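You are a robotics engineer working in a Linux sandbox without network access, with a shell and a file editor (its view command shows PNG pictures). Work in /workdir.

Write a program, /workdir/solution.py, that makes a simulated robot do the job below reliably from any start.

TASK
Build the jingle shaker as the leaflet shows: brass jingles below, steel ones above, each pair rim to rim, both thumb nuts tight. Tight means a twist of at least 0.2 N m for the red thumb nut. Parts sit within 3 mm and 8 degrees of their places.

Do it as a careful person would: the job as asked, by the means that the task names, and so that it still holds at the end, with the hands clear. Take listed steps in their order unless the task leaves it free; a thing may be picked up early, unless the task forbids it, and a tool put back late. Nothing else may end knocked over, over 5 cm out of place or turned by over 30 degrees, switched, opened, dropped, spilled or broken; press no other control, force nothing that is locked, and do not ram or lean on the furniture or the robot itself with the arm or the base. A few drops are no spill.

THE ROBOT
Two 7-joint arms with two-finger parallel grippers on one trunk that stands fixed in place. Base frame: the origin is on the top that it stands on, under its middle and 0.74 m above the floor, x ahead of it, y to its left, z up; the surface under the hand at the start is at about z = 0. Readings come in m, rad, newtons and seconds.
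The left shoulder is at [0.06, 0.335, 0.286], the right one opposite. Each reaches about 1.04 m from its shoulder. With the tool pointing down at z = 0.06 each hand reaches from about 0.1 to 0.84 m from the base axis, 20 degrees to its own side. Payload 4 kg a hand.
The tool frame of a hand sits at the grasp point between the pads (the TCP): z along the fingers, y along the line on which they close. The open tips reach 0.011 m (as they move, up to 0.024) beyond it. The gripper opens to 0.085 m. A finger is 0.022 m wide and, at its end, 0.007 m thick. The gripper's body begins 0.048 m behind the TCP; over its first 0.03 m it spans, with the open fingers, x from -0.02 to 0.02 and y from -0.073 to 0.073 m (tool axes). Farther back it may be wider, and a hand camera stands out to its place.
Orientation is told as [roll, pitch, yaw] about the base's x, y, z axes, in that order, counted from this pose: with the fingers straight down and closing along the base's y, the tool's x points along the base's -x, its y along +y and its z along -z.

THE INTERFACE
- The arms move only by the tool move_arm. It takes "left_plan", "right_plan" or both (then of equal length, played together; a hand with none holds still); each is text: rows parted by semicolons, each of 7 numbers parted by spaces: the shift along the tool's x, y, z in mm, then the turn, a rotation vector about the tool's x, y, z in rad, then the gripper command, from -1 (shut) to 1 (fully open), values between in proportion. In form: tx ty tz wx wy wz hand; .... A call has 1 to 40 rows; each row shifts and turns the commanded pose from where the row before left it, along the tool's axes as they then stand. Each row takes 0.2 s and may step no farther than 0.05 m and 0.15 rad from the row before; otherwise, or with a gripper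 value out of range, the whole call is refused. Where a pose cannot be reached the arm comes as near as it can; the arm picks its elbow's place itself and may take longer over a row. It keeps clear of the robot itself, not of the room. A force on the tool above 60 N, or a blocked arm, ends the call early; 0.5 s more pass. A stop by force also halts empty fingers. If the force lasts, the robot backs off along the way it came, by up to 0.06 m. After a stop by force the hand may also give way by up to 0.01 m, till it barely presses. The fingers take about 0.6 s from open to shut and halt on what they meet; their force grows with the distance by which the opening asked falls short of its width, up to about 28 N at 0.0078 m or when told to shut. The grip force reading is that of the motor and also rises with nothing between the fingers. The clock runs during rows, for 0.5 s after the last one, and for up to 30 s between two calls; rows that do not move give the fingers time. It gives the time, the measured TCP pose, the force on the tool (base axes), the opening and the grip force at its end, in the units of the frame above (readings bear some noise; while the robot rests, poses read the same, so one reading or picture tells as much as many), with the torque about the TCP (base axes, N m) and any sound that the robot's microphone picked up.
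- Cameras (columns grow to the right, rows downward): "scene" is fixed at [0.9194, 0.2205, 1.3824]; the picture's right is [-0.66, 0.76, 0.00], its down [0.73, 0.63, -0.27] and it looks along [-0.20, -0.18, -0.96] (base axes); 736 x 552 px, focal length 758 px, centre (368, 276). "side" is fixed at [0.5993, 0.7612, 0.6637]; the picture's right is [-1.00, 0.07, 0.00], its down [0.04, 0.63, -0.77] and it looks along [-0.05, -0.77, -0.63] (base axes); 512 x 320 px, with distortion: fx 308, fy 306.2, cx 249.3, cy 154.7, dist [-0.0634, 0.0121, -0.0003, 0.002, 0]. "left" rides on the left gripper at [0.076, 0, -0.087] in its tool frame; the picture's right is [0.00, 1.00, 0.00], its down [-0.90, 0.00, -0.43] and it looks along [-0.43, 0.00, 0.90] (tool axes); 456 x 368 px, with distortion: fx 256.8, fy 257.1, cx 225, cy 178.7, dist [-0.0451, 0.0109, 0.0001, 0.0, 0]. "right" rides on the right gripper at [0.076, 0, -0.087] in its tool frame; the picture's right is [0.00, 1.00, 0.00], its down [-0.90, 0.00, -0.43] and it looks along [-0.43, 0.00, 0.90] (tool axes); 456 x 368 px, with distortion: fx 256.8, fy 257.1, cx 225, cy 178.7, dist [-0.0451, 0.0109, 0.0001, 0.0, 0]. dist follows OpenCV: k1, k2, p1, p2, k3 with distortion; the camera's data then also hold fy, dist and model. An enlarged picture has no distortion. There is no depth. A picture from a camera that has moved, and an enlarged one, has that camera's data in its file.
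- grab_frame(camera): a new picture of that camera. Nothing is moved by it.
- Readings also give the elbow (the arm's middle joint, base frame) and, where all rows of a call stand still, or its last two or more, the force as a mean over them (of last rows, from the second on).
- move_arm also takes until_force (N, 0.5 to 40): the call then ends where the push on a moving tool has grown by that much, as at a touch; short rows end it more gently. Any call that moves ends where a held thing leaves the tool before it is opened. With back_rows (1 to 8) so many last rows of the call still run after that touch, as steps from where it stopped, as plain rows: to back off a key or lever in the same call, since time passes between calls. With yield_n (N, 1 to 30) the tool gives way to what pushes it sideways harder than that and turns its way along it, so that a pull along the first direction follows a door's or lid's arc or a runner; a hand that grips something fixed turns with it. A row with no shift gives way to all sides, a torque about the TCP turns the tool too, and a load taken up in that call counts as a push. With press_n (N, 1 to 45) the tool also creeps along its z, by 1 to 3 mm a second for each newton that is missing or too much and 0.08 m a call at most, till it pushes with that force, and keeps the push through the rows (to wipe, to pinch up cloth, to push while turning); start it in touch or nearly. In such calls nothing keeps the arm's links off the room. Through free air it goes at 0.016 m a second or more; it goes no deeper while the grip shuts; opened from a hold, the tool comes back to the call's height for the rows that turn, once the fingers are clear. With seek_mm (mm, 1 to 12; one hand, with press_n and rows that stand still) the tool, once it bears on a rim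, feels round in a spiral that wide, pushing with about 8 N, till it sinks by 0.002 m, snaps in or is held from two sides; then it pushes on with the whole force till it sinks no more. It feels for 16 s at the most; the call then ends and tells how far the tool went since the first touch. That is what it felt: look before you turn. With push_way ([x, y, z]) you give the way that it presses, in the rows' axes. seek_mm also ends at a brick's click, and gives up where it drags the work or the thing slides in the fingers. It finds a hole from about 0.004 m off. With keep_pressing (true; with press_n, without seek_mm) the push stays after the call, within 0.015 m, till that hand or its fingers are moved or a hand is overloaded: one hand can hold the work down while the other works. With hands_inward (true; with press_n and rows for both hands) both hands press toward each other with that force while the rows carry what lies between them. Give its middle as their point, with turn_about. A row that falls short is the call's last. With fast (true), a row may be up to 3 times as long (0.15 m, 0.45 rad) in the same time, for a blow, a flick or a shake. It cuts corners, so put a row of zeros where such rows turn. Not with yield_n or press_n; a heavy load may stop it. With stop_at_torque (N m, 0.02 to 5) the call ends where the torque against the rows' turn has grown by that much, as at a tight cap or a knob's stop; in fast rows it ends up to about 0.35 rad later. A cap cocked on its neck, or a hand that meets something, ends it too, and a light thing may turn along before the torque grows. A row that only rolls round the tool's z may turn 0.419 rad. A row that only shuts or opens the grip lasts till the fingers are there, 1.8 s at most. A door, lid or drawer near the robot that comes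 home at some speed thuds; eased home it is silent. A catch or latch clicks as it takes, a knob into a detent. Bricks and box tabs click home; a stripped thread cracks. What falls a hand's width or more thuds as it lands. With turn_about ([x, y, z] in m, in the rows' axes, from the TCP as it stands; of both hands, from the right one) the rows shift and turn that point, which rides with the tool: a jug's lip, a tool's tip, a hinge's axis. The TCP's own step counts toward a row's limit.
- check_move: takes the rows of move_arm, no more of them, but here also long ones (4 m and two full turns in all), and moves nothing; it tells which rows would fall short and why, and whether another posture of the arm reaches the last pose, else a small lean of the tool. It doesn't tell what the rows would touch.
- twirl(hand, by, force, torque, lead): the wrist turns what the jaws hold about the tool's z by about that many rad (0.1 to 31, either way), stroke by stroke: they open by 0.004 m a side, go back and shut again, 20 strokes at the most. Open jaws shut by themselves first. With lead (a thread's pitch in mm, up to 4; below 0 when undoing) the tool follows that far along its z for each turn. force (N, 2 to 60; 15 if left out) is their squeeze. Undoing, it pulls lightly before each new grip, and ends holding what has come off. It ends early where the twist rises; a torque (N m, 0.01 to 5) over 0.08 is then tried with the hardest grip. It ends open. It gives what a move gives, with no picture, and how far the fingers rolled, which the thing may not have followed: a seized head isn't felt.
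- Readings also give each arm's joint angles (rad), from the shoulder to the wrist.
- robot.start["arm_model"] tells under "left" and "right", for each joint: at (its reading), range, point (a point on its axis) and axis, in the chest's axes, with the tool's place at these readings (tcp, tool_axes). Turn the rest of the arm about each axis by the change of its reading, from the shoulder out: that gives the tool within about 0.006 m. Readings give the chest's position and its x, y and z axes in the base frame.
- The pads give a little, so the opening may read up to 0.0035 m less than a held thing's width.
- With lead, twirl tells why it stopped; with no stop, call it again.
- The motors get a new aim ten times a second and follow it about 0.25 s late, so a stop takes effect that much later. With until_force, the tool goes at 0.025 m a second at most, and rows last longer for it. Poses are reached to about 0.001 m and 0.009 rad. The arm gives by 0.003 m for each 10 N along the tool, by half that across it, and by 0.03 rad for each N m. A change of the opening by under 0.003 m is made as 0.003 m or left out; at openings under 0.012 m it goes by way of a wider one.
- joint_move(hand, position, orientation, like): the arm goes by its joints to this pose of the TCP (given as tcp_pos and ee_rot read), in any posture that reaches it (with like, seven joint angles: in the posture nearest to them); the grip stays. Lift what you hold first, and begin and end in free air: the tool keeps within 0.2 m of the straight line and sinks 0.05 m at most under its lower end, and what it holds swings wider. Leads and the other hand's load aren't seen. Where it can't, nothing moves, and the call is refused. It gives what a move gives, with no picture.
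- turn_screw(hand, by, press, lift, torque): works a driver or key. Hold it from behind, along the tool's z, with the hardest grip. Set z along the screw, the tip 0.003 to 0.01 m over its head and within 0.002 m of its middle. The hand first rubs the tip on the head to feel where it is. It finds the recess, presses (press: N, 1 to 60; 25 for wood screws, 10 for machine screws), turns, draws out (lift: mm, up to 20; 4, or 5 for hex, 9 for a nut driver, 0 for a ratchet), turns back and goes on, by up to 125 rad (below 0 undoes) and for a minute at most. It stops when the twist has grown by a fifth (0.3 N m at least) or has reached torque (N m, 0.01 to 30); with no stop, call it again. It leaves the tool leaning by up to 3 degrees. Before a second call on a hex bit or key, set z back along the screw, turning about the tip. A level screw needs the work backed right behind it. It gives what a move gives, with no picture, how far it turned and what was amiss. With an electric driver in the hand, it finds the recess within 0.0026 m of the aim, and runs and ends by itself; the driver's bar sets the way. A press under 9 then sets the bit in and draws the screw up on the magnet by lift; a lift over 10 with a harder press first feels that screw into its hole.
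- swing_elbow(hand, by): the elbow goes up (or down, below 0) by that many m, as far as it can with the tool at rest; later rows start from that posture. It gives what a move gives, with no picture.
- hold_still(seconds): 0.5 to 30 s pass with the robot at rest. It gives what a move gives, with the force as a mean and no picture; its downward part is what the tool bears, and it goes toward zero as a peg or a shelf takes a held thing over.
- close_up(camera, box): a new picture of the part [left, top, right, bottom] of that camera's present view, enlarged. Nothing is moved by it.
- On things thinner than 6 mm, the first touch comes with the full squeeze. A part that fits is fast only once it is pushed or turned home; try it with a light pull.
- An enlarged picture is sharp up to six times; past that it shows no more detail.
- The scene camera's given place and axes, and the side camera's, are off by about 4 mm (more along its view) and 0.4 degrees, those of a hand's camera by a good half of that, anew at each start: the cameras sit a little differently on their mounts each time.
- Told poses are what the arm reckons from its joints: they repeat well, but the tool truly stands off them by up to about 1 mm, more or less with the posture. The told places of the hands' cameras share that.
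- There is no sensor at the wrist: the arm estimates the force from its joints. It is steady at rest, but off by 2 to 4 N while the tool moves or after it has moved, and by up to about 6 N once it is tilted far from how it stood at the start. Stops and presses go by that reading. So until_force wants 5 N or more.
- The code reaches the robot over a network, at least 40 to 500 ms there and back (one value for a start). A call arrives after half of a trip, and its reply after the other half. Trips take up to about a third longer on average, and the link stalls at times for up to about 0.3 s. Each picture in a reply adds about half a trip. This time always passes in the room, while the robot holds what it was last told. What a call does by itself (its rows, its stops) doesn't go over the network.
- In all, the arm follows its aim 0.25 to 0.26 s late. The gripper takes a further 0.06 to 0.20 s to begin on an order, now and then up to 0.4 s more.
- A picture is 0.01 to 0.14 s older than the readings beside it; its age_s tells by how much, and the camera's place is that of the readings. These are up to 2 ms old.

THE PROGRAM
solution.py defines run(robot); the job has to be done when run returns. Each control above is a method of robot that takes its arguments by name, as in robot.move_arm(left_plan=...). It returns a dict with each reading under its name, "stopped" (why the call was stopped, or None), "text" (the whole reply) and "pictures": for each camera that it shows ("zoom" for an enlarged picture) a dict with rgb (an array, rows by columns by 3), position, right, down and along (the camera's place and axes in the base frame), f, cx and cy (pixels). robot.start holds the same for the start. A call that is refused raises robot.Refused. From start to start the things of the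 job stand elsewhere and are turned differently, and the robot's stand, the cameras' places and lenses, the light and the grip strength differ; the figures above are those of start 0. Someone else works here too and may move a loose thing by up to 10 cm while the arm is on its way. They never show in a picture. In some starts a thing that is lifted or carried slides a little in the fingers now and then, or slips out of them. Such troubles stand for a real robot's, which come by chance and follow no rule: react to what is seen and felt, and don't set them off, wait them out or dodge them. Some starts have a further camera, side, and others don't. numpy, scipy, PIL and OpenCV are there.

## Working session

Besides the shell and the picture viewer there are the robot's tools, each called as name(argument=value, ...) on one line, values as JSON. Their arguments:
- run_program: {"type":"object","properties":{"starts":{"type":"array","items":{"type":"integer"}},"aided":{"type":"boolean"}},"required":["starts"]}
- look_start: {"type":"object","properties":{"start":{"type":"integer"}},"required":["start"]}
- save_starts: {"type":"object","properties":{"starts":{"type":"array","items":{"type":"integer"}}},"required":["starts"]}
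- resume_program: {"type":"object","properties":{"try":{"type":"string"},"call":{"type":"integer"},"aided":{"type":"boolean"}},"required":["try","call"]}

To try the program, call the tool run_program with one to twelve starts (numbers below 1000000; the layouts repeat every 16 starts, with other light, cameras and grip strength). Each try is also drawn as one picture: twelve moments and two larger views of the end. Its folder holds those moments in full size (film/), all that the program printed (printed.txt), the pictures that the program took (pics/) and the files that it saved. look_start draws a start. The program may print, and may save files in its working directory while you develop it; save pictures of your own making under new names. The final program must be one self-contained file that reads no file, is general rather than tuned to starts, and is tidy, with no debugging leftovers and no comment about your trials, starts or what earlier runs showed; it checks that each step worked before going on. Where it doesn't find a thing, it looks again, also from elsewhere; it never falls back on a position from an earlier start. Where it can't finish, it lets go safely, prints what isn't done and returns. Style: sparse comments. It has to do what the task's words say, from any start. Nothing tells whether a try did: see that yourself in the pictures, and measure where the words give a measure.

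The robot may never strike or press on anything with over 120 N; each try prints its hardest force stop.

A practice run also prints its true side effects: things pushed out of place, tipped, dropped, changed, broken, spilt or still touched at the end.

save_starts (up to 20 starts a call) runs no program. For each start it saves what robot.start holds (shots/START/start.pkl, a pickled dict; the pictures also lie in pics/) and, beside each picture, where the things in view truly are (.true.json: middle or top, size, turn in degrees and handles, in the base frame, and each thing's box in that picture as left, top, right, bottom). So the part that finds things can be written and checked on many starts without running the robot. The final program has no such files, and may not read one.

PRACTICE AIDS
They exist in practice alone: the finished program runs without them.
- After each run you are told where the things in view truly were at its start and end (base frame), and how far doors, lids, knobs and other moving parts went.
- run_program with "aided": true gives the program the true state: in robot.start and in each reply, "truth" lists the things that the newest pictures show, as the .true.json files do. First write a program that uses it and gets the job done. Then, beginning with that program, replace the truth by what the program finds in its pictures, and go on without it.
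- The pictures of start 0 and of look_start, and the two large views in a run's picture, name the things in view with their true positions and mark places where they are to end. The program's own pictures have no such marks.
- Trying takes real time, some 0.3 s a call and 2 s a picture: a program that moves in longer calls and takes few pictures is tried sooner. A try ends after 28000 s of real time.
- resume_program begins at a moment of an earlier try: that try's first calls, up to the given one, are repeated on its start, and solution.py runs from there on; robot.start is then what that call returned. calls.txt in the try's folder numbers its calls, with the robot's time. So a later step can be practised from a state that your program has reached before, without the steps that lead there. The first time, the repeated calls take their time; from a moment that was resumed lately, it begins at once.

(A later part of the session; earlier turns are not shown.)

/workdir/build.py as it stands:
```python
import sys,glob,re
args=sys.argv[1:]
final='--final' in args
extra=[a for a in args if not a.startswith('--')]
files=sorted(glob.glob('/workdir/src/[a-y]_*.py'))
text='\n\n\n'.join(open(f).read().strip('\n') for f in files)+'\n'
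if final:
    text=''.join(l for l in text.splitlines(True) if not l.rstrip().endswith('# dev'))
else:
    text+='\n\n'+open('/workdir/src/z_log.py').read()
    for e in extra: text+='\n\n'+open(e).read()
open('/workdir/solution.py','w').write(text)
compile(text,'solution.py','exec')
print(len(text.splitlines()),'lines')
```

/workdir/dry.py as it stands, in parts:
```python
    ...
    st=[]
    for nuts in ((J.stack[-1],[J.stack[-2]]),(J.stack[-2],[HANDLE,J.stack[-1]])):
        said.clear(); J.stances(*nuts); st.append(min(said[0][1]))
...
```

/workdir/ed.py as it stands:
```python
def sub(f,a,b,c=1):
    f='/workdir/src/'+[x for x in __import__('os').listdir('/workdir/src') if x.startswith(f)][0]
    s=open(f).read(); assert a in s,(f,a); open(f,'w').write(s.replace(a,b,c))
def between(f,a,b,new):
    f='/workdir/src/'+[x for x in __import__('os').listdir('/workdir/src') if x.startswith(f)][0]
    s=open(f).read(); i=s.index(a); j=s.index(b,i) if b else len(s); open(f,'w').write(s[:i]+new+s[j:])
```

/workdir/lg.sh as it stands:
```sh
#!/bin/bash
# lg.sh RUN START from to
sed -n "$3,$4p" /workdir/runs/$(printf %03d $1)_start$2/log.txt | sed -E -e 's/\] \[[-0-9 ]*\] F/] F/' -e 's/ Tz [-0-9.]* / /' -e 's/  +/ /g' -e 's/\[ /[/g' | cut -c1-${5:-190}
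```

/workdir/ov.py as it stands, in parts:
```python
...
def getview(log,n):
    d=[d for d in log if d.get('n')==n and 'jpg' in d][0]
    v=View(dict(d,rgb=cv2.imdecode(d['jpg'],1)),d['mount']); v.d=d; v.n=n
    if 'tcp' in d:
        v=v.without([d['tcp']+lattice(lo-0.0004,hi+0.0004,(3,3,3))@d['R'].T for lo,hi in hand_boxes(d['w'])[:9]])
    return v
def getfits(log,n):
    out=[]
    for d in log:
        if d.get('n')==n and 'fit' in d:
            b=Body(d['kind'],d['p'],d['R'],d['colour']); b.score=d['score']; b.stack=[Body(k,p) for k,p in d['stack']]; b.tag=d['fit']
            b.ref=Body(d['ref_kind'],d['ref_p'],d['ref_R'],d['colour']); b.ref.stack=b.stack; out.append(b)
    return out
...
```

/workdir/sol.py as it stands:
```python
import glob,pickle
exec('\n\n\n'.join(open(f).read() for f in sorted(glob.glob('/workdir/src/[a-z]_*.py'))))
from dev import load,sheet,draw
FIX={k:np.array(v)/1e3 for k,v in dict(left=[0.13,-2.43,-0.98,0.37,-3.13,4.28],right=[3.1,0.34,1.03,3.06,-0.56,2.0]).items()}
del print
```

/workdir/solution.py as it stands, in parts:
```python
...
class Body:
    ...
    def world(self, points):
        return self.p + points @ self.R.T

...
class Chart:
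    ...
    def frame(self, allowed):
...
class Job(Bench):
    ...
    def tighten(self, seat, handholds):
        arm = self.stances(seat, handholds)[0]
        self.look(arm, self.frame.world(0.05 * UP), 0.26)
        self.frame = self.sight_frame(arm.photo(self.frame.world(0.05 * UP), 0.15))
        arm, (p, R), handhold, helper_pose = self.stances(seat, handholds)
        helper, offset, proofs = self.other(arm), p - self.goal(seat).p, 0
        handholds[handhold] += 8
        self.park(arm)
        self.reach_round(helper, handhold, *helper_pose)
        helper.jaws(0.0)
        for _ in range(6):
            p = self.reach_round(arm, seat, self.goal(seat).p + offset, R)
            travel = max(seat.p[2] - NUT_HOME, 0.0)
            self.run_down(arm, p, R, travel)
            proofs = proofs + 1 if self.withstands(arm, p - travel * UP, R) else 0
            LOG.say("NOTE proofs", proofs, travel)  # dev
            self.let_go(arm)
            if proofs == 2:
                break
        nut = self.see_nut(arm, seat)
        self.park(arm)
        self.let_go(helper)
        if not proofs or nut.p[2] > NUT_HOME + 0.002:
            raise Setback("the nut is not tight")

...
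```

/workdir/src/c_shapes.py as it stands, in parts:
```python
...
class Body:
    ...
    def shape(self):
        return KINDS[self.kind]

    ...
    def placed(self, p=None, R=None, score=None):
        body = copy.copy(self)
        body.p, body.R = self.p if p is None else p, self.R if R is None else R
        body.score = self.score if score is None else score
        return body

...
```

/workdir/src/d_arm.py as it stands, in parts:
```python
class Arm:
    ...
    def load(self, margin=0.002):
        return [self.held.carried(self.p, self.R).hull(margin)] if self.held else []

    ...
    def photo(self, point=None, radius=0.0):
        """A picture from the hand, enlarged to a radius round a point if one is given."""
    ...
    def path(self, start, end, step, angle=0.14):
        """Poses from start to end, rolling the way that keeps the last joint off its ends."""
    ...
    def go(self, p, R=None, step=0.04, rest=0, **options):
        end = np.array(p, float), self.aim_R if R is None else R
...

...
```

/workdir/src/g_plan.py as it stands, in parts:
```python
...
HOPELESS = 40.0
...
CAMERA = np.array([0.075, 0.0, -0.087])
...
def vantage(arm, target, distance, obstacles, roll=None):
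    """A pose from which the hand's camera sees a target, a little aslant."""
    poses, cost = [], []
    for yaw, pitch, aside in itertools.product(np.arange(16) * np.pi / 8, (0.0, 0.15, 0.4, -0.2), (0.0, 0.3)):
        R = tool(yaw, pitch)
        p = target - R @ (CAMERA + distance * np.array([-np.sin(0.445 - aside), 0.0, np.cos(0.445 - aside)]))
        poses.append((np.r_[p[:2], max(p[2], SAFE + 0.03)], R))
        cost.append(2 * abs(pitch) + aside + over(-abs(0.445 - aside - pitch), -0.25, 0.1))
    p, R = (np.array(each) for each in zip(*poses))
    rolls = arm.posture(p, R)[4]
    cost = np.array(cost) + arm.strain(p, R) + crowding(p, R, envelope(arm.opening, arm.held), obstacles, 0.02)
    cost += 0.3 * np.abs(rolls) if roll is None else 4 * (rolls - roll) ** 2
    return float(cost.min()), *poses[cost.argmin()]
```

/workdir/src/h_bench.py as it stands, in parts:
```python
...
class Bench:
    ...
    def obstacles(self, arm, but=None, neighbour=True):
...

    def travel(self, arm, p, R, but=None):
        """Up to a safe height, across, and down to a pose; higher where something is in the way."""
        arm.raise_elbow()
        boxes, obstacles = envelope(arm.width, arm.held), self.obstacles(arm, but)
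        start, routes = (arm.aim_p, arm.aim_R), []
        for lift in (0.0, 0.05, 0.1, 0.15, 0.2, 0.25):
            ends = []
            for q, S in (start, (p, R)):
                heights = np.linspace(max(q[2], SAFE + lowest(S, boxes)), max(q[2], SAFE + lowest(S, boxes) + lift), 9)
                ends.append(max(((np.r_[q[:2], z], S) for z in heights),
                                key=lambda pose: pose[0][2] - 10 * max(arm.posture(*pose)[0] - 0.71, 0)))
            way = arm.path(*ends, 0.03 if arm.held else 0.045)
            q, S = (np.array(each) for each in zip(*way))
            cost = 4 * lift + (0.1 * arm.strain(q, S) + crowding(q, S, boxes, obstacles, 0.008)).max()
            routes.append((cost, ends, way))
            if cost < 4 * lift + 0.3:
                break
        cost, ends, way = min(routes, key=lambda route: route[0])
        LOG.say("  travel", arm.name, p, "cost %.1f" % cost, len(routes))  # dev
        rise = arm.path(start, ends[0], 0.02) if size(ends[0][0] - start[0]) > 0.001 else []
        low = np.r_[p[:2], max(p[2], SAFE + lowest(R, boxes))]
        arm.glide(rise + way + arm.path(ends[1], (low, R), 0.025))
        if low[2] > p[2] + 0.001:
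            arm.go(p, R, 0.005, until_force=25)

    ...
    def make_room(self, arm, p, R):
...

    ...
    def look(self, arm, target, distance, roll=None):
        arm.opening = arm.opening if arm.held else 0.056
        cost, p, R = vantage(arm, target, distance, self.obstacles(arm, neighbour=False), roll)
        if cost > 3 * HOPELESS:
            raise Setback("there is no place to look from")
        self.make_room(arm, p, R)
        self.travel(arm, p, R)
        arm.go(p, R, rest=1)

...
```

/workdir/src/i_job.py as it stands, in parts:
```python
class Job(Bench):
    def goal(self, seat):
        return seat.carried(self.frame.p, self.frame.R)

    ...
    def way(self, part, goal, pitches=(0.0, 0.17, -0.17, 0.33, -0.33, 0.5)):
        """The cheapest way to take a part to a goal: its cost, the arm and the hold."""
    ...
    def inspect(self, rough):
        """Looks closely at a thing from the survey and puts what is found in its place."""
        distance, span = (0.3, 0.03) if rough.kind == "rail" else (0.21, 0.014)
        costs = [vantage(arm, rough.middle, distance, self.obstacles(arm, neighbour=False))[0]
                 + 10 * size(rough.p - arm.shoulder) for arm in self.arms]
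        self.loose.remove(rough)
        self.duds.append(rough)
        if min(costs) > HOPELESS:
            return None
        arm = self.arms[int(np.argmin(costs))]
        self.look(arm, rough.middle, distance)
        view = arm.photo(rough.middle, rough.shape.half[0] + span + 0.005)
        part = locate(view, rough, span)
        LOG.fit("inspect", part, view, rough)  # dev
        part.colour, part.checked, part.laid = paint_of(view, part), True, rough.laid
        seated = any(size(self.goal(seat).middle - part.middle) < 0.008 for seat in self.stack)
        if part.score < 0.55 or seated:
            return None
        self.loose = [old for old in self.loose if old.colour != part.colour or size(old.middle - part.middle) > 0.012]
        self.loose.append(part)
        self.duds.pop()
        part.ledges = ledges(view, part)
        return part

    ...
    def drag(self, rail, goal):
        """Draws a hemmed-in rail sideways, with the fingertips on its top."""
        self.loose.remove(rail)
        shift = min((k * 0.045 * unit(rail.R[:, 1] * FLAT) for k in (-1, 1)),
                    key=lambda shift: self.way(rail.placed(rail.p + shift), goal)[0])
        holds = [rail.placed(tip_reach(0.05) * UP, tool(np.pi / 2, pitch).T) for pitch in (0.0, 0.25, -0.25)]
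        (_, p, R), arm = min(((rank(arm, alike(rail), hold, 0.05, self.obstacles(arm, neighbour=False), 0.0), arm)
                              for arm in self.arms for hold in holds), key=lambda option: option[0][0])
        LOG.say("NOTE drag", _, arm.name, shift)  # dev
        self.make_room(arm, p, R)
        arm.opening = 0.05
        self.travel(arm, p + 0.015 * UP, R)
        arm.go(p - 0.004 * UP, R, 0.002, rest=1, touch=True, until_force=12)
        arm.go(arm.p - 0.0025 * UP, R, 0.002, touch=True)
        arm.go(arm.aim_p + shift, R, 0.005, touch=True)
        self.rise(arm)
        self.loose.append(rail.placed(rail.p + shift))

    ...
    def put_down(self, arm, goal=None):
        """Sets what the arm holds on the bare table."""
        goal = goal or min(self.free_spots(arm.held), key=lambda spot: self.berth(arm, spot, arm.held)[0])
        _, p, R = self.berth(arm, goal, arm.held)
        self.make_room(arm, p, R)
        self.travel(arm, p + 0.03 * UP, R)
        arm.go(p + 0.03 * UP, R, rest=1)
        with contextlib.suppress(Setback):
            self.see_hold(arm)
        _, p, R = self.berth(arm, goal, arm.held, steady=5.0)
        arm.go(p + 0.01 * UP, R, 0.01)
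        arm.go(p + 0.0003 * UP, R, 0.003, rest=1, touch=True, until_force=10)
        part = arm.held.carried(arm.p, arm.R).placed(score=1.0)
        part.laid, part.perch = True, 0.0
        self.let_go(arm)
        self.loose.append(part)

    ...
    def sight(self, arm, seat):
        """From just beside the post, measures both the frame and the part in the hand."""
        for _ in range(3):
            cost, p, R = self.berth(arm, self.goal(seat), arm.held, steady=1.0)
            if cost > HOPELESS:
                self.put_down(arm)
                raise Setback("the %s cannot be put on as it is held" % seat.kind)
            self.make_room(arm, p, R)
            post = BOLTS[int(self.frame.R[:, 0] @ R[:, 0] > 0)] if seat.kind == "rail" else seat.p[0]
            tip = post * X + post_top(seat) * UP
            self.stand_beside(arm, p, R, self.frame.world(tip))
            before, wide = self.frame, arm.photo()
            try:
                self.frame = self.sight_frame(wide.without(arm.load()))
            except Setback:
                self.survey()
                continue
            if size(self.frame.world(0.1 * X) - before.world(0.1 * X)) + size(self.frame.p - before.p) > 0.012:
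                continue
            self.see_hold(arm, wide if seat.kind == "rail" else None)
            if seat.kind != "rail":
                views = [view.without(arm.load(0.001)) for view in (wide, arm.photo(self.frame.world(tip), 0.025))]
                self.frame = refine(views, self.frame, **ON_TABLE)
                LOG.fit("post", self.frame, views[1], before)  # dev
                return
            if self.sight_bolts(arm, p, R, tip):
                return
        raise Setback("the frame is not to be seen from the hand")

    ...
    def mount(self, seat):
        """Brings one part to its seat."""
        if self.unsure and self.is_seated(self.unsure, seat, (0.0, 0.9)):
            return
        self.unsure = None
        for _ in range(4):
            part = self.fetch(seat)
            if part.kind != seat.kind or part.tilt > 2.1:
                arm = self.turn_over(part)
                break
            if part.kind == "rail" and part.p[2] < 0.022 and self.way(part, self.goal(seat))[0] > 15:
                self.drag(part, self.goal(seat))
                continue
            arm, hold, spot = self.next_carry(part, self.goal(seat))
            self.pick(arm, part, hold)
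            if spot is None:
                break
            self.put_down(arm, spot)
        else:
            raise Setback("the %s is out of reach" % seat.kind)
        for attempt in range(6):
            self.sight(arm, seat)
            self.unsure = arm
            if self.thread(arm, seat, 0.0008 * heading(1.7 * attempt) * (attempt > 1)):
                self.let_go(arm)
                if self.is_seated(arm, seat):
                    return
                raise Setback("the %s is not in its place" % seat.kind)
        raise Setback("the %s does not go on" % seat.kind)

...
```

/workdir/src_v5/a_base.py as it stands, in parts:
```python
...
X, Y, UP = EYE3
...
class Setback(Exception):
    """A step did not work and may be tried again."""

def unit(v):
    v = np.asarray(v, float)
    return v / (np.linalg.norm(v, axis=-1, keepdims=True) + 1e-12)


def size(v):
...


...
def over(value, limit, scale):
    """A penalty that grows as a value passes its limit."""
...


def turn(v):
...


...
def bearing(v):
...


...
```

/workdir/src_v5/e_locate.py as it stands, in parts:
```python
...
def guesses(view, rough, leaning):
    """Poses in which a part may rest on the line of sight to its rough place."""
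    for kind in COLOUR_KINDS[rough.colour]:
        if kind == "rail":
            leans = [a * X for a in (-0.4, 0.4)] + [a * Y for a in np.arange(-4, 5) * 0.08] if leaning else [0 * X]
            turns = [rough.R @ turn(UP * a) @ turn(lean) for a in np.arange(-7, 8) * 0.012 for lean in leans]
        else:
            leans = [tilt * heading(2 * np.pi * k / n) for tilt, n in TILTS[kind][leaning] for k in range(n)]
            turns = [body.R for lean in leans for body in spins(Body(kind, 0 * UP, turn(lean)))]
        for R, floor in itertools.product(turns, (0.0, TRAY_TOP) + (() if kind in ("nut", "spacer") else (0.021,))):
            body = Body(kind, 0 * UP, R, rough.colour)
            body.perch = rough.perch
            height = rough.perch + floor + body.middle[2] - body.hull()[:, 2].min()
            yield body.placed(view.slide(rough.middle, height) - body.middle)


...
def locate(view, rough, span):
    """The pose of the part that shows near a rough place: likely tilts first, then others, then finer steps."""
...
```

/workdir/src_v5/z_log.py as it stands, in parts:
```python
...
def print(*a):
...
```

```bash
cd /workdir && python ov.py 24.12 "[103,104,107,108]" 4 0.9 ; ./lg.sh 24 12 480 560 165 | grep -v "^ [lr] \|travel.*cost 0\.[0-9] \|elbow" | tail -14; cat exp_chaos.py; cat src/f_survey.py
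```

```text
 FIT hold #97 spacer black score 0.83 [394.6 -155. 119.1] d [-0.2 -0.1 -0. ] tilt 0.2 
 FIT seat #98 spacer black score 0.87 [394.5 -155. 43.6] d [-0.1 -0.1 -0.4] tilt 0.1 
=== SEAT 8 yellow rail [0. 0. 0.054] t 641.8
 FIT inspect #99 rail yellow score 0.82 [523.2 297.1 32.7] d [3.2 -5.5 7.7] tilt 0.7 yaw 177.77
way 0.4246 left [0.03 0. 0.0137] 0.0
 FIT before pick #100 rail yellow score 0.84 [522.9 296.7 32.3] d [-0.3 -0.3 -0.4] tilt 0.3 yaw 177.71
NOTE DROP rail [0.506 0.072 0.16 ] [0.024 -0.239 0.16 ]
Setback: the rail slipped out
survey False (0.9870467185974121, array([0.5075, -0.165 , 0. ]), 3.025) True
loose yellow 0.55 (0.528 0.130); green 0.98 (0.523 0.370); steel 0.73 (0.475 -0.428); steel 0.72 (0.468 -0.350); steel 0.70 (0.463 -0.275); steel 0.69 (0.395 -0.353)
survey False (0.9868829846382141, array([0.5075, -0.165 , 0. ]), 3.025) True
loose yellow 0.55 (0.528 0.130); green 0.98 (0.523 0.370); steel 0.72 (0.468 -0.350); steel 0.73 (0.475 -0.428); steel 0.70 (0.463 -0.275); steel 0.69 (0.403 -0.428)
 FIT inspect #103 rail yellow score 0.62 [528.6 121.3 14.5] d [1.2 -9.8 -10.4] tilt 12.0 yaw 7.86
way 0.8441 left [0.03 0. 0.0137] 0.0
_old_build=Job.build
def _odd(self):
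    self.persist(self.prepare)
    def lay():
        part=self.fetch(SEATS[18]); spot=self.free_spots(part)[0]
        ways=[]
        for a in np.arange(12)*np.pi/6:
            g=spot.placed(spot.p*FLAT+0.0135*UP,turn(-np.pi/2*heading(a))); ways.append((self.way(part,g,(0.7,-0.55,1.0)),g))
        (c,arm,hold),g=min(ways,key=lambda w:w[0][0]); print('NOTE lay',c)
        self.pick(arm,part,hold); self.put_down(arm,g); self.loose[-1].laid=False
    self.persist(lay,tries=2)
    todo={8,17}; old=Job.sight
    def sight(self,arm,seat):
        n=len(self.stack)
        if n in todo:
            todo.discard(n)
            g=self.goal(seat.placed(np.array([0.0,0.07 if n==8 else 0.035,0.125])*[1,np.sign(self.frame.R[1,1]),1],turn(UP*(1.0 if n==8 else 0.35))))
            _,p,R=self.berth(arm,g,arm.held); self.make_room(arm,p,R); self.travel(arm,p,R)
            print('NOTE DROP',g.p); self.lost=g; self.let_go(arm); raise Setback('dropped on purpose')
        return old(self,arm,seat)
    Job.sight=sight; Job.prepare=lambda s:None; Job.tighten=lambda *a:None
    _old_build(self)

def _chaos(self,seed,rate=0.4):
    rng=np.random.default_rng(seed); old=Arm.glide; count={}
    def glide(arm,poses):
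        n=len(self.stack)
        if arm.held and len(poses)>9 and count.get(n,0)<1 and rng.random()<(0.9 if arm.held.kind in('rail','nut') else rate):
            count[n]=1; k=int(rng.integers(1,len(poses)))
            if k>6: old(arm,poses[:k-3]); poses=poses[k-3:]; k=3
            poses=poses[:k+3]
            key=arm.name+'_plan'; rows=arm.rows(poses)[key].split(';')
            rows=[r if i<k else r.rsplit(' ',1)[0]+' %.3f'%((arm.width+0.012)/0.0425-1) for i,r in enumerate(rows)]
            reply=arm.robot.move_arm(**{key:';'.join(rows)}); arm.read(reply); arm.rebase()
            print('NOTE DROP',arm.held.kind,np.round(arm.p,3),np.round((arm.p-self.frame.p)@self.frame.R,3))
            arm.jaws(0.0); raise Setback('dropped on purpose')
        return old(arm,poses)
    Arm.glide=glide; Job.tighten=lambda *a:None
    _old_build(self)
def _build(self):
    x=self.robot.start['left_tcp_pos'][:2]; y=self.robot.start['right_tcp_pos'][:2]
    for k,v in enumerate([(0.4372, 0.1421, 0.436, -0.1456), (0.4895, 0.2364, 0.4845, -0.2475), (0.4325, 0.1545, 0.4316, -0.1594), (0.4382, 0.1394, 0.4664, -0.2799), (0.4419, 0.1277, 0.4891, -0.2367), (0.4523, 0.0836, 0.4715, -0.2701), (0.5141, 0.1743, 0.3731, -0.2691), (0.4339, 0.1529, 0.4829, -0.2495), (0.4969, 0.2215, 0.4346, -0.1504), (0.4378, 0.1401, 0.4866, -0.2423), (0.4462, 0.1126, 0.4674, -0.2779)]):
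        if size(np.r_[x,y]-v)<0.0006: return _chaos(self,k+SEED)
    _old_build(self)
Job.build=_build
SEED=10
CELL = 0.0025
GRID = np.stack(np.meshgrid(np.arange(-0.1, 1.0, CELL), np.arange(-0.75, 0.75, CELL), indexing="ij"), -1)
LEAFLET = np.array([[-0.17 * t, y, z] for t in np.linspace(0, 1, 12) for y in np.linspace(-0.21, 0.21, 16)
                    for z in (0.27 * t, 0.0)])


def colour_maps(view):
    """Which pixels have which colour, after balancing on the green table."""
    rgb = cv2.GaussianBlur(view.rgb, (0, 0), 0.7)
    r, g, b = np.moveaxis(np.log(rgb + 4), -1, 0)
    table = (g - r > 0.08) & (g - r < 0.33) & (g - b > -0.1) & (g - b < 0.3) & (g > 4)
    if table.mean() > 0.03:
        cast = [np.median((g - r)[table]) - 0.2, 0.0, np.median((g - b)[table]) - 0.125]
        rgb = rgb * np.exp(np.array(cast) + np.log(140) - np.median(g[table])).astype(np.float32)
    h, s, v = cv2.split(cv2.cvtColor(rgb, cv2.COLOR_RGB2HSV))
    r, g, b = cv2.split(rgb)
    chroma = np.hypot(1.8 * (g - r), (r + g) / 2 - b) / (v + 10)
    around = cv2.medianBlur(np.clip(v, 1, 255).astype(np.uint8), 51)
    dark = np.clip((0.9 - v / around) / 0.25, 0, 1) * np.clip((0.38 - chroma) / 0.12, 0, 1)
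    return {"red": ndimage.binary_fill_holes(((h < 14) | (h > 335)) & (s > 0.25) & (v > 40)),
            "brass": (h > 36) & (h < 70) & (s > 0.56),
            "yellow": (h > 42) & (h < 70) & (s > 0.2),
            "green": ((g - r > 38) | (s > 0.33) & (v > 60)) & (h > 100) & (h < 165),
            "table": (h > 100) & (h < 190) & (s > 0.1) & (s < 0.36),
            "black": np.maximum(dark, (chroma < 0.16) & (g - r < 12) & (b > r - 6) & (v < 170)),
            "steel": (v >= 95) & ((s < 0.12) | (s < 0.3) & (h > 185) & (h < 300)),
            "white": (v > 120) & (s < 0.22) & ((h < 100) | (h > 190) | (s < 0.08))}


def stencil(reach, yaw):
    ticks = np.arange(-int(reach / CELL), int(reach / CELL) + 1) * CELL
    x, y = np.meshgrid(ticks, ticks, indexing="ij")
    return x * np.cos(yaw) + y * np.sin(yaw), y * np.cos(yaw) - x * np.sin(yaw)


def slab(x, y, x0, x1, half):
    return (x > x0) & (x < x1) & (np.abs(y) < half)


class Chart:
    """A view's colours laid out on the table, where templates are tried."""

    def __init__(self, view, z=0.02):
        self.view, self.z = view, z
        self.uv = view.px(np.dstack([GRID, np.full(GRID.shape[:2], z)]))
        self.seen = view.shows(self.uv).astype(np.float32)
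        self.maps = {name: view.sample(m.astype(np.float32), self.uv) for name, m in colour_maps(view).items()}

    def share(self, colour, region, seen):
        """For each cell, how much of the region round it has a colour; what isn't seen counts a little against."""
        kernel = region.astype(np.float32) / region.sum()
        return (cv2.filter2D(colour * seen, -1, kernel, borderType=cv2.BORDER_CONSTANT)
                / (0.15 + 0.85 * cv2.filter2D(seen, -1, kernel, borderType=cv2.BORDER_CONSTANT)))

    def seen_without(self, clouds):
        return self.view.without(clouds).shows(self.uv).astype(np.float32)

    def best_pose(self, score, yaws, allowed=1.0):
        top = (-1.0, None, None)
        for yaw in yaws:
            scores = score(yaw) * allowed
            cell = np.unravel_index(scores.argmax(), scores.shape)
            if scores[cell] > top[0]:
                top = float(scores[cell]), np.r_[GRID[cell], self.z], yaw
        return top

    def search(self, score, period, allowed):
        yaw = self.best_pose(score, np.arange(0, period, 0.12), allowed)[2]
        return self.best_pose(score, yaw + np.arange(-3, 4) * 0.025, allowed)

    def leaflet(self, towards):
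        """The score of the leaflet's lower edge, and points on the card and its foot."""
        white, table = self.maps["white"], self.maps["table"]

        def score(yaw):
            x, y = stencil(0.26, yaw)
            facing = (towards[:2] - GRID) @ heading(yaw)[:2] > 0.6 * np.linalg.norm(towards[:2] - GRID, axis=-1)
            return facing * (self.share(white - table, slab(x, y, -0.04, 0, 0.21), self.seen)
                             + self.share(table - white, slab(x, y, -0.04, 0.03, 0.24) & ~slab(x, y, -1, 0, 0.21),
                                          self.seen)) / 2
        value, p, yaw = self.search(score, 2 * np.pi, 1.0)
        return value, p * FLAT + LEAFLET @ turn(UP * yaw).T

    def frame(self, allowed):
        red, table = self.maps["red"], self.maps["table"]

        def score(yaw):
            x, y = stencil(0.23, yaw)
            return (self.share(red, slab(x, y, 0.13, 0.212, 0.012), self.seen)
                    - self.share(red, slab(x, y, 0.1, 0.23, 0.03) & ~slab(x, y, 0.125, 0.218, 0.018), self.seen)
                    + self.share(1 - table - red, slab(x, y, -0.123, 0.123, 0.021), self.seen)
                    - self.share(1 - table, slab(x, y, -0.14, 0.22, 0.04) & ~slab(x, y, -0.128, 1, 0.027), self.seen) / 2) / 2
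        value, p, yaw = self.search(score, 2 * np.pi, allowed)
        return Body("frame", p * FLAT, turn(UP * yaw)).placed(score=value)

    def rails(self, colour, allowed, clouds):
        paint, seen = self.maps[colour], self.seen_without(clouds)

        def score(yaw):
            x, y = stencil(0.145, yaw)
            return (self.share(paint, slab(x, y, -0.124, 0.124, 0.015), seen)
                    - self.share(paint, slab(x, y, -0.14, 0.14, 0.03) & ~slab(x, y, -0.13, 0.13, 0.02), seen))
        value, p, yaw = self.search(score, np.pi, allowed)
        return [Body("rail", p + 0.005 * UP, turn(UP * yaw), colour).placed(score=value)] if value > 0.4 else []

    def discs(self, colour, allowed, clouds):
        part = Body(COLOUR_KINDS[colour][0], 0 * UP, EYE3, colour)
        r, paint, seen = part.shape.half[0], self.maps[colour], self.seen_without(clouds)
        d = np.hypot(*stencil(0.04, 0))
        inner = self.share(paint * seen, d < r, np.ones_like(seen))
        scores = allowed * (inner - self.share(paint, (d > r + 0.008) & (d < r + 0.016), seen))
        scores, found = cv2.GaussianBlur(scores.astype(np.float32), (0, 0), 1.0), []
        while scores.max() > 0.3 and len(found) < 10:
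            cell = np.unravel_index(scores.argmax(), scores.shape)
            found.append(part.placed(np.r_[GRID[cell], self.z] - part.middle, score=float(scores[cell])))
            scores[np.linalg.norm(GRID - GRID[cell], axis=-1) < r + 0.01] = 0
        return found

    def table(self):
        """The cells within the hull of the table's green."""
        green = ndimage.binary_opening(self.maps["table"] * self.seen > 0.5, iterations=3)
        labels, count = ndimage.label(green)
        areas = np.bincount(labels.ravel())
        cells = np.argwhere(green & (areas[labels] > 0.1 * areas[1:].max())) if count else np.zeros((1, 2))
        return cv2.fillConvexPoly(np.zeros(green.shape, np.uint8), cv2.convexHull(cells[:, ::-1].astype(np.int32)), 1) > 0
```

View /tmp/a.png

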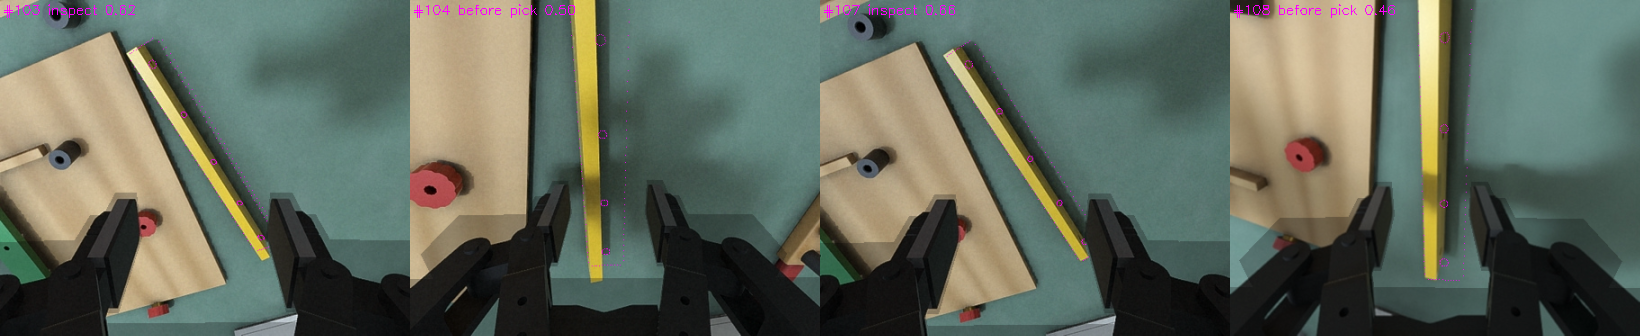

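```bash
cd /workdir && python - <<'E'
from ed import *
sub('e_','leans = [a * X for a in (-0.4, 0.4)] +','leans = [a * X for a in (-1.57, -0.4, 0.4, 1.57)] +')
sub('i_','''        """Draws a hemmed-in rail sideways, with the fingertips on its top."""
        self.loose.remove(rail)
''','''        """Draws a rail sideways, with the fingertips on its top: out of a tight spot, or over if it stands on edge."""
        self.loose.remove(rail)
        if rail.tilt > 1.0:
            rail = rail.placed(rail.middle + rail.shape.half[1] * UP, turn(UP * bearing(rail.R[:, 0])))
''')
sub('i_','''if part.kind == "rail" and part.p[2] < 0.022 and self.way(part, self.goal(seat))[0] > 15:''','''if part.kind == "rail" and (part.tilt > 1.0 or part.p[2] < 0.022 and self.way(part, self.goal(seat))[0] > 15):''')
E
python build.py; cat > /tmp/l2.py <<'E'
import sys,time; sys.path.insert(0,'/workdir')
from ov import *
log=load('24.12')
for n in (103,107,111,115,118,121):
    v=getview(log,n); f=getfits(log,n)[0]; t=time.time(); b=locate(v,f.ref,0.03); print(n,round(b.score,2),np.round(b.middle*1000),round(b.tilt,2),round(time.time()-t,1))
E
python /tmp/l2.py; ./lg.sh 24 12 640 668 165 | grep -A9 "NOTE drag" | head -12;  ./lg.sh 24 3 1228 1500 185 | grep -v "^ [lr] \|travel.*cost 0\.[0-9] \|elbow" | head -30
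```

```text
1842 lines
103 0.72 [528. 124.  25.] 1.57 6.6
107 0.7 [531. 113.  16.] 1.56 6.3
111 0.99 [530. 114.  27.] 1.79 7.0
115 0.99 [531. 116.  18.] 1.79 6.3
118 0.99 [531. 117.  18.] 1.8 6.3
121 0.73 [532. 115.  16.] 1.56 6.2
NOTE drag 0.0657 left [-0.0064 0.0445 0. ]
 travel left [0.5346 0.1018 0.0431] cost 0.0 1
 l 900.4 [0.5534 0.0986 0.1673] e [-0.1 -0.1 0.2] F [-0.5 0.6 -1.1] w 0.0502 0.1 q [0.7 0.8 0.3 1.1 0. 1.4 0.5] ed 36 gap 78 
 l 902.2 [0.5344 0.1016 0.1406] e [-0.2 -0.2 -0.4] F [-0.3 1.5 -0.7] w 0.0502 0.1 q [0.7 1. 0.2 1. 0.2 1.6 0.8] ed 27 gap 66 
 l 906.8 [0.5371 0.1004 0.0505] e [2.5 -1.4 7.4] F [0.7 1.4 10.9] w 0.0521 2.5 q [0.7 1.1 0.2 1.1 0.2 1.4 0.8] ed 28 gap 57 
Setback: the left arm did not get where it was sent
 l 910.0 [0.5368 0.1 0.0508] e [-0.3 -0.4 0.3] F [-1.3 1.8 -2.1] w 0.0601 0.1 q [0.7 1.1 0.2 1.1 0.2 1.4 0.8] ed 28 gap 57 
 l 912.2 [0.5358 0.1011 0.1321] e [-1.3 0.7 -7.7] F [-1.1 1.1 -0.7] w 0.0601 0.0 q [0.7 1. 0.2 1. 0.2 1.6 0.8] ed 24 gap 65 
 travel left [0.47 0.42 0.39] cost 0.0 1
 l 915.0 [0.5146 0.2005 0.2184] e [-0.6 -0.3 0.1] F [1.4 0.5 0.5] w 0.0601 0.1 q [0.6 0.6 0.3 1.4 0.1 1.4 0.5] ed 39 gap 90 
survey True (0.8107770085334778, array([0.5025, -0.0625, 0. ]), 3.0) True
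loose red 0.44 (0.595 -0.105);
 FIT inspect #223 nut red score 0.43 [583. -109.6 14.2] d [-5.2 -7. -7.5] tilt 76.5 
Setback: no red nut is to be found
survey False (0.8086940050125122, array([0.5025, -0.0625, 0. ]), 3.0) True
loose
survey False (0.8096288442611694, array([0.5025, -0.0625, 0. ]), 3.0) True
loose
survey True (0.8080782890319824, array([0.5025, -0.0625, 0. ]), 3.0) True
loose red 0.41 (0.595 -0.108);
 FIT inspect #235 nut red score 0.43 [579.1 -114.2 13.9] d [-10.4 -11.7 -6.9] tilt 83.6 
Setback: no red nut is to be found
survey False (0.8077973127365112, array([0.5025, -0.0625, 0. ]), 3.0) True
loose
survey False (0.8065075874328613, array([0.5025, -0.0625, 0. ]), 3.0) True
loose
survey True (0.8085832595825195, array([0.5025, -0.0625, 0. ]), 3.0) True
loose red 0.46 (0.595 -0.105);
 FIT inspect #247 nut red score 0.39 [581.7 -110.6 13.4] d [-5.9 -7. -6.4] tilt 91.6 
Setback: no red nut is to be found
survey False (0.809944212436676, array([0.5025, -0.0625, 0. ]), 3.0) True
loose
survey False (0.8062153458595276, array([0.5025, -0.0625, 0. ]), 3.0) True
loose
survey True (0.808879017829895, array([0.5025, -0.0625, 0. ]), 3.0) True
loose red 0.46 (0.595 -0.105);
 FIT inspect #259 nut red score 0.48 [582.2 -109.6 10.4] d [-5.8 -6.9 -10.9] tilt 79.6 
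Setback: no red nut is to be found
survey False (0.8071218729019165, array([0.5025, -0.0625, 0. ]), 3.0) True
loose
```

```bash
cd /workdir && python - <<'E'
from ed import *
sub('i_','''        self.travel(arm, p + 0.015 * UP, R)
        arm.go(p - 0.004 * UP, R, 0.002, rest=1, touch=True, until_force=12)''','''        self.travel(arm, p + 0.02 * UP, R)
        arm.go(p - 0.012 * UP, R, 0.002, rest=1, touch=True, until_force=12)''')
E
python ov.py 24.3 "[223,235,247,259]" 4 0.9 ;  ./lg.sh 24 1 1455 1550 185 | grep -v "^ [lr] .*gap [0-9]* $\|travel.*cost 0\.[0-9] \|elbow" | head -30
```

```text
 FIT inspect #273 spacer black score 0.36 [504.1 -50.8 10.5] d [-10.6 -3.7 -9.1] tilt 91.7 
 travel left [0.1715 -0.3788 0.147 ] cost 43.8 6
 FIT inspect #274 spacer black score 0.16 [82.4 -421.4 26.5] d [-10.6 -10.9 -6. ] tilt 16.5 
 travel left [-0.059 -0.3613 0.147 ] cost 968.6 6
Setback: the left arm did not get where it was sent
 travel left [0.47 0.42 0.39] cost 72.8 6
survey False (0.9087789058685303, array([0.5375, 0.0125, 0. ]), -2.8031853071795867) True
loose green 0.99 (0.508 0.357); black 0.66 (0.653 0.017); black 0.60 (0.490 -0.040); black 0.55 (0.438 -0.055); black 0.53 (0.543 -0.023); black 0.52 (0.588 -0.008); black 0.45 (0.718 -
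survey False (0.9084289073944092, array([0.5375, 0.0125, 0. ]), -2.8031853071795867) True
loose green 0.99 (0.508 0.357); black 0.66 (0.653 0.017); black 0.60 (0.490 -0.040); black 0.58 (0.438 -0.055); black 0.53 (0.543 -0.023); black 0.52 (0.588 -0.008); black 0.45 (0.718 -
 FIT inspect #277 spacer black score 0.33 [442.2 -69.5 20. ] d [0.1 -2.5 -1.9] tilt 81.5 
survey True (0.9082518815994263, array([0.5375, 0.0125, 0. ]), -2.8031853071795867) True
loose green 0.99 (0.508 0.357); green 0.70 (0.603 0.362); black 0.43 (0.680 0.177); black 0.34 (0.375 -0.008); black 0.32 (0.355 -0.015); black 0.35 (0.673 0.285); black 0.43 (0.653 0.1
 FIT inspect #287 spacer black score 0.28 [718. -390.3 7.2] d [4.8 -9.8 -13.2] tilt 87.9 
 FIT inspect #288 spacer black score 0.35 [405.5 -15. 17.9] d [-1.5 6.9 -4.9] tilt 77.7 
 FIT inspect #289 spacer black score 0.32 [598.1 -273.5 12.7] d [-10.4 -0.7 -9. ] tilt 82.7 
 FIT inspect #290 spacer black score 0.46 [705.8 -440.1 33.7] d [13.6 10.5 11.7] tilt 81.0 
 FIT inspect #291 spacer black score 0.37 [411.3 -73.6 8.9] d [9.3 -6.6 -13.1] tilt 80.9 
 travel left [-0.0215 -0.3688 0.147 ] cost 460.1 6
Setback: the left arm did not get where it was sent
 travel left [0.47 0.42 0.39] cost 45.4 6
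```

View /tmp/a.png

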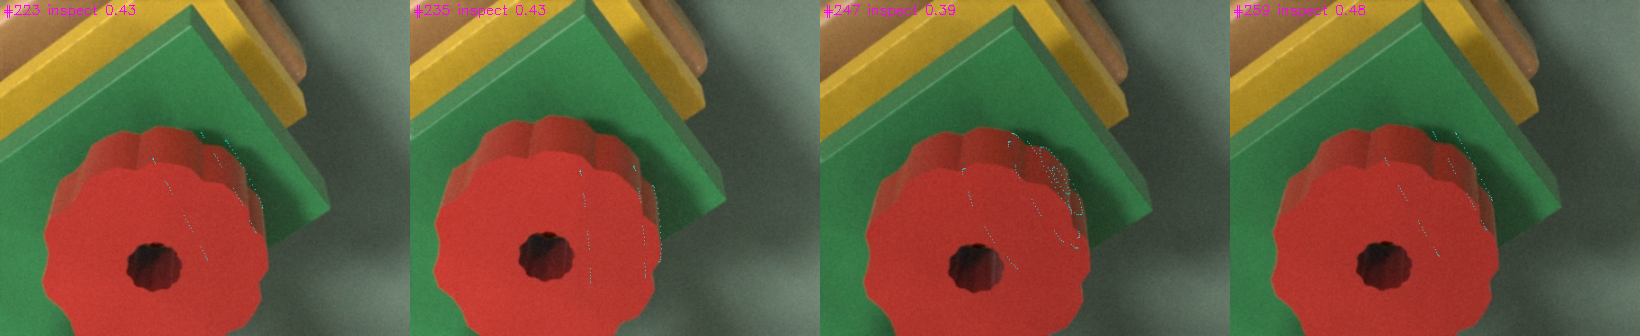

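```bash
cd /workdir && grep -n "DROP\|=== SEAT 1[89]" runs/024_start3/log.txt | tail -4; python ov.py 24.3 "[214,215,216,217,218,219,220,221,222]" 5 0.72 raw; ls runs/024_start3/film | tail -5
```

```text
1036:NOTE DROP rail [0.536 0.232 0.195] [ 0.009 -0.297  0.195]
1105:=== SEAT 18 red nut [-0.108   0.      0.1118] t 1494.9
1132:NOTE DROP nut [ 0.597 -0.11   0.153] [-0.1    0.031  0.153]
1200:=== SEAT 19 red nut [0.108  0.     0.1118] t 1634.2
07_1703s.png
08_1775s.png
09_1898s.png
10_1981s.png
11_2104s.png
```

View /tmp/a.png

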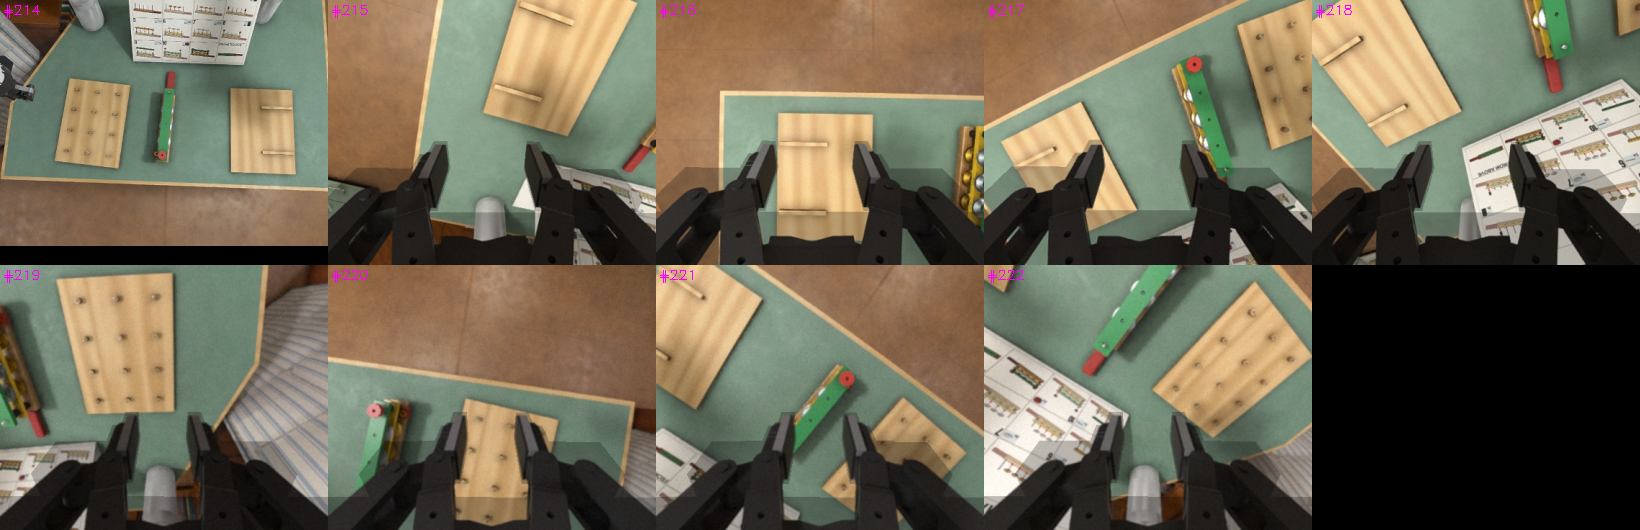

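```bash
cd /workdir && python - <<'E'
from ed import *
sub('a_','''def unit(v):''','''class NoWay(Setback):
    """An arm cannot get to a place, and has not set out."""


def unit(v):''')
sub('g_','''    cost += 0.3 * np.abs(rolls) if roll is None else 4 * (rolls - roll) ** 2
''','''    sight = target + np.linspace(0.15, 0.8, 10)[:, None, None] * (p + R @ CAMERA - target)
    gap = (cdist(sight.reshape(-1, 3), obstacles[:, :3]) - obstacles[:, 3]).min(1).reshape(10, -1).min(0)
    cost += 0.3 * np.abs(rolls) + over(-gap, -0.012, 0.007) if roll is None else 4 * (rolls - roll) ** 2
''')
sub('g_','''    """A pose from which the hand's camera sees a target, a little aslant."""''','''    """A pose from which the hand's camera sees a target a little aslant: at a given roll, or else past the obstacles."""''')
sub('h_','def travel(self, arm, p, R, but=None):','def travel(self, arm, p, R, but=None, limit=np.inf):')
sub('h_','''        rise = arm.path(start, ends[0], 0.02)''','''        if cost > limit:
            raise NoWay("the way is blocked")
        rise = arm.path(start, ends[0], 0.02)''')
sub('h_','''            raise Setback("there is no place to look from")
        self.make_room(arm, p, R)
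        self.travel(arm, p, R)''','''            raise NoWay("there is no place to look from")
        self.make_room(arm, p, R)
        self.travel(arm, p, R, limit=3 * HOPELESS)''')
sub('h_','''        if cost > 3 * HOPELESS:
            raise NoWay("there''','''        if cost > HOPELESS:
            raise NoWay("there''')
between('i_','''        costs = [vantage(arm, rough.middle''','''        view = arm.photo(rough.middle''','''        self.loose.remove(rough)
        self.duds.append(rough)
        arm = min(self.arms, key=lambda arm: vantage(arm, rough.middle, distance, self.obstacles(arm, neighbour=False))[0]
                  + 10 * size(rough.p - arm.shoulder))
        try:
            self.look(arm, rough.middle, distance)
        except NoWay:
            return None
''')
sub('i_','''        self.travel(arm, p + 0.03 * UP, R)
        arm.go(p + 0.03 * UP, R, rest=1)
        if seat.kind == "nut":''','''        self.travel(arm, p + 0.03 * UP, R, limit=HOPELESS)
        arm.go(p + 0.03 * UP, R, rest=1)
        if seat.kind == "nut":''')
E
python build.py; python dry.py "[10,3]" 2>&1 | tail -4; sed -i 's/((J.stack\[-1\],\[J.stack\[-2\]\]),(J.stack\[-2\],\[HANDLE,J.stack\[-1\]\]))/((J.stack[-1],{J.stack[-2]:0}),(J.stack[-2],{RAIL_END:0,J.stack[-1]:3}))/' dry.py; python dry.py "[10,3]"; for d in runs/024_start*; do grep -h -B0 "travel.*cost" $d/log.txt | sed -E 's/.*cost ([0-9.]*).*/\1/'; done | sort -n | tail -25 | tr '\n' ' '
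```

```text
1850 lines
  File "/workdir/dry.py", line 48, in <module>
    for nuts in ((J.stack[-1],[J.stack[-2]]),(J.stack[-2],[HANDLE,J.stack[-1]])):
                                                           ^^^^^^
NameError: name 'HANDLE' is not defined
10 cal [0.1 0.1 0.1 0.3 0.  0.3] c:r0.5p0.33 c:r0.7p0.33 c:r4.1p0.33 d:r0.2p0.17 d:r0.1p0.17 d:r1.1p0.33 s:l0.0 s:l0.1 r:r0.1 c:r0.1 c:r0.0 c:r0.2p0.17 d:r0.1 d:r0.0 d:r0.0 - - r:r10.5 n:r0.2p0.17 n:r0.0 [(0.065, 'r', 'nut', 0.023, 0.016, 0.049, -0.15), (0.071, 'l', 'rail', 0.018, 0.031, 0.054, 0.15)] t14
3 cal [0.4 0.3 0.3 0.1 0.1 0.1] c:r0.0 c:r0.0 c:r0.0 d:r0.0 d:r0.0 d:r0.0 s:r0.0 s:l0.2p0.17 r:l0.8p0.17 c:r0.0 c:r0.0 c:r0.0 d:r0.2p0.17 d:r0.2p0.17 d:r0.2p0.17 s:r1.2p0.50 s:l0.0 r:l0.4p0.17 n:r0.5p0.33 - [(0.31, 'l', 'nut', 0.018, 0.202, 0.051, -0.3), (0.207, 'r', 'rail', 0.005, 0.088, 0.045, 0.15)] t9
5.5 5.7 5.8 6.5 6.6 6.9 8.3 8.7 9.3 10.1 12.0 17.8 17.8 18.5 43.8 45.4 50.6 64.1 71.6 71.8 72.8 185.7 187.3 460.1 968.6 
```

```bash
cd /workdir && python - <<'E'
from ed import *
sub('i_','''        self.look(arm, self.frame.world(0.05 * UP), 0.26)
''','''        self.look(arm, self.frame.world(0.05 * UP), 0.26, 0.0)
''')
E
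python build.py; python -m pyflakes solution.py 2>/dev/null | head
```

```text
1850 lines
```

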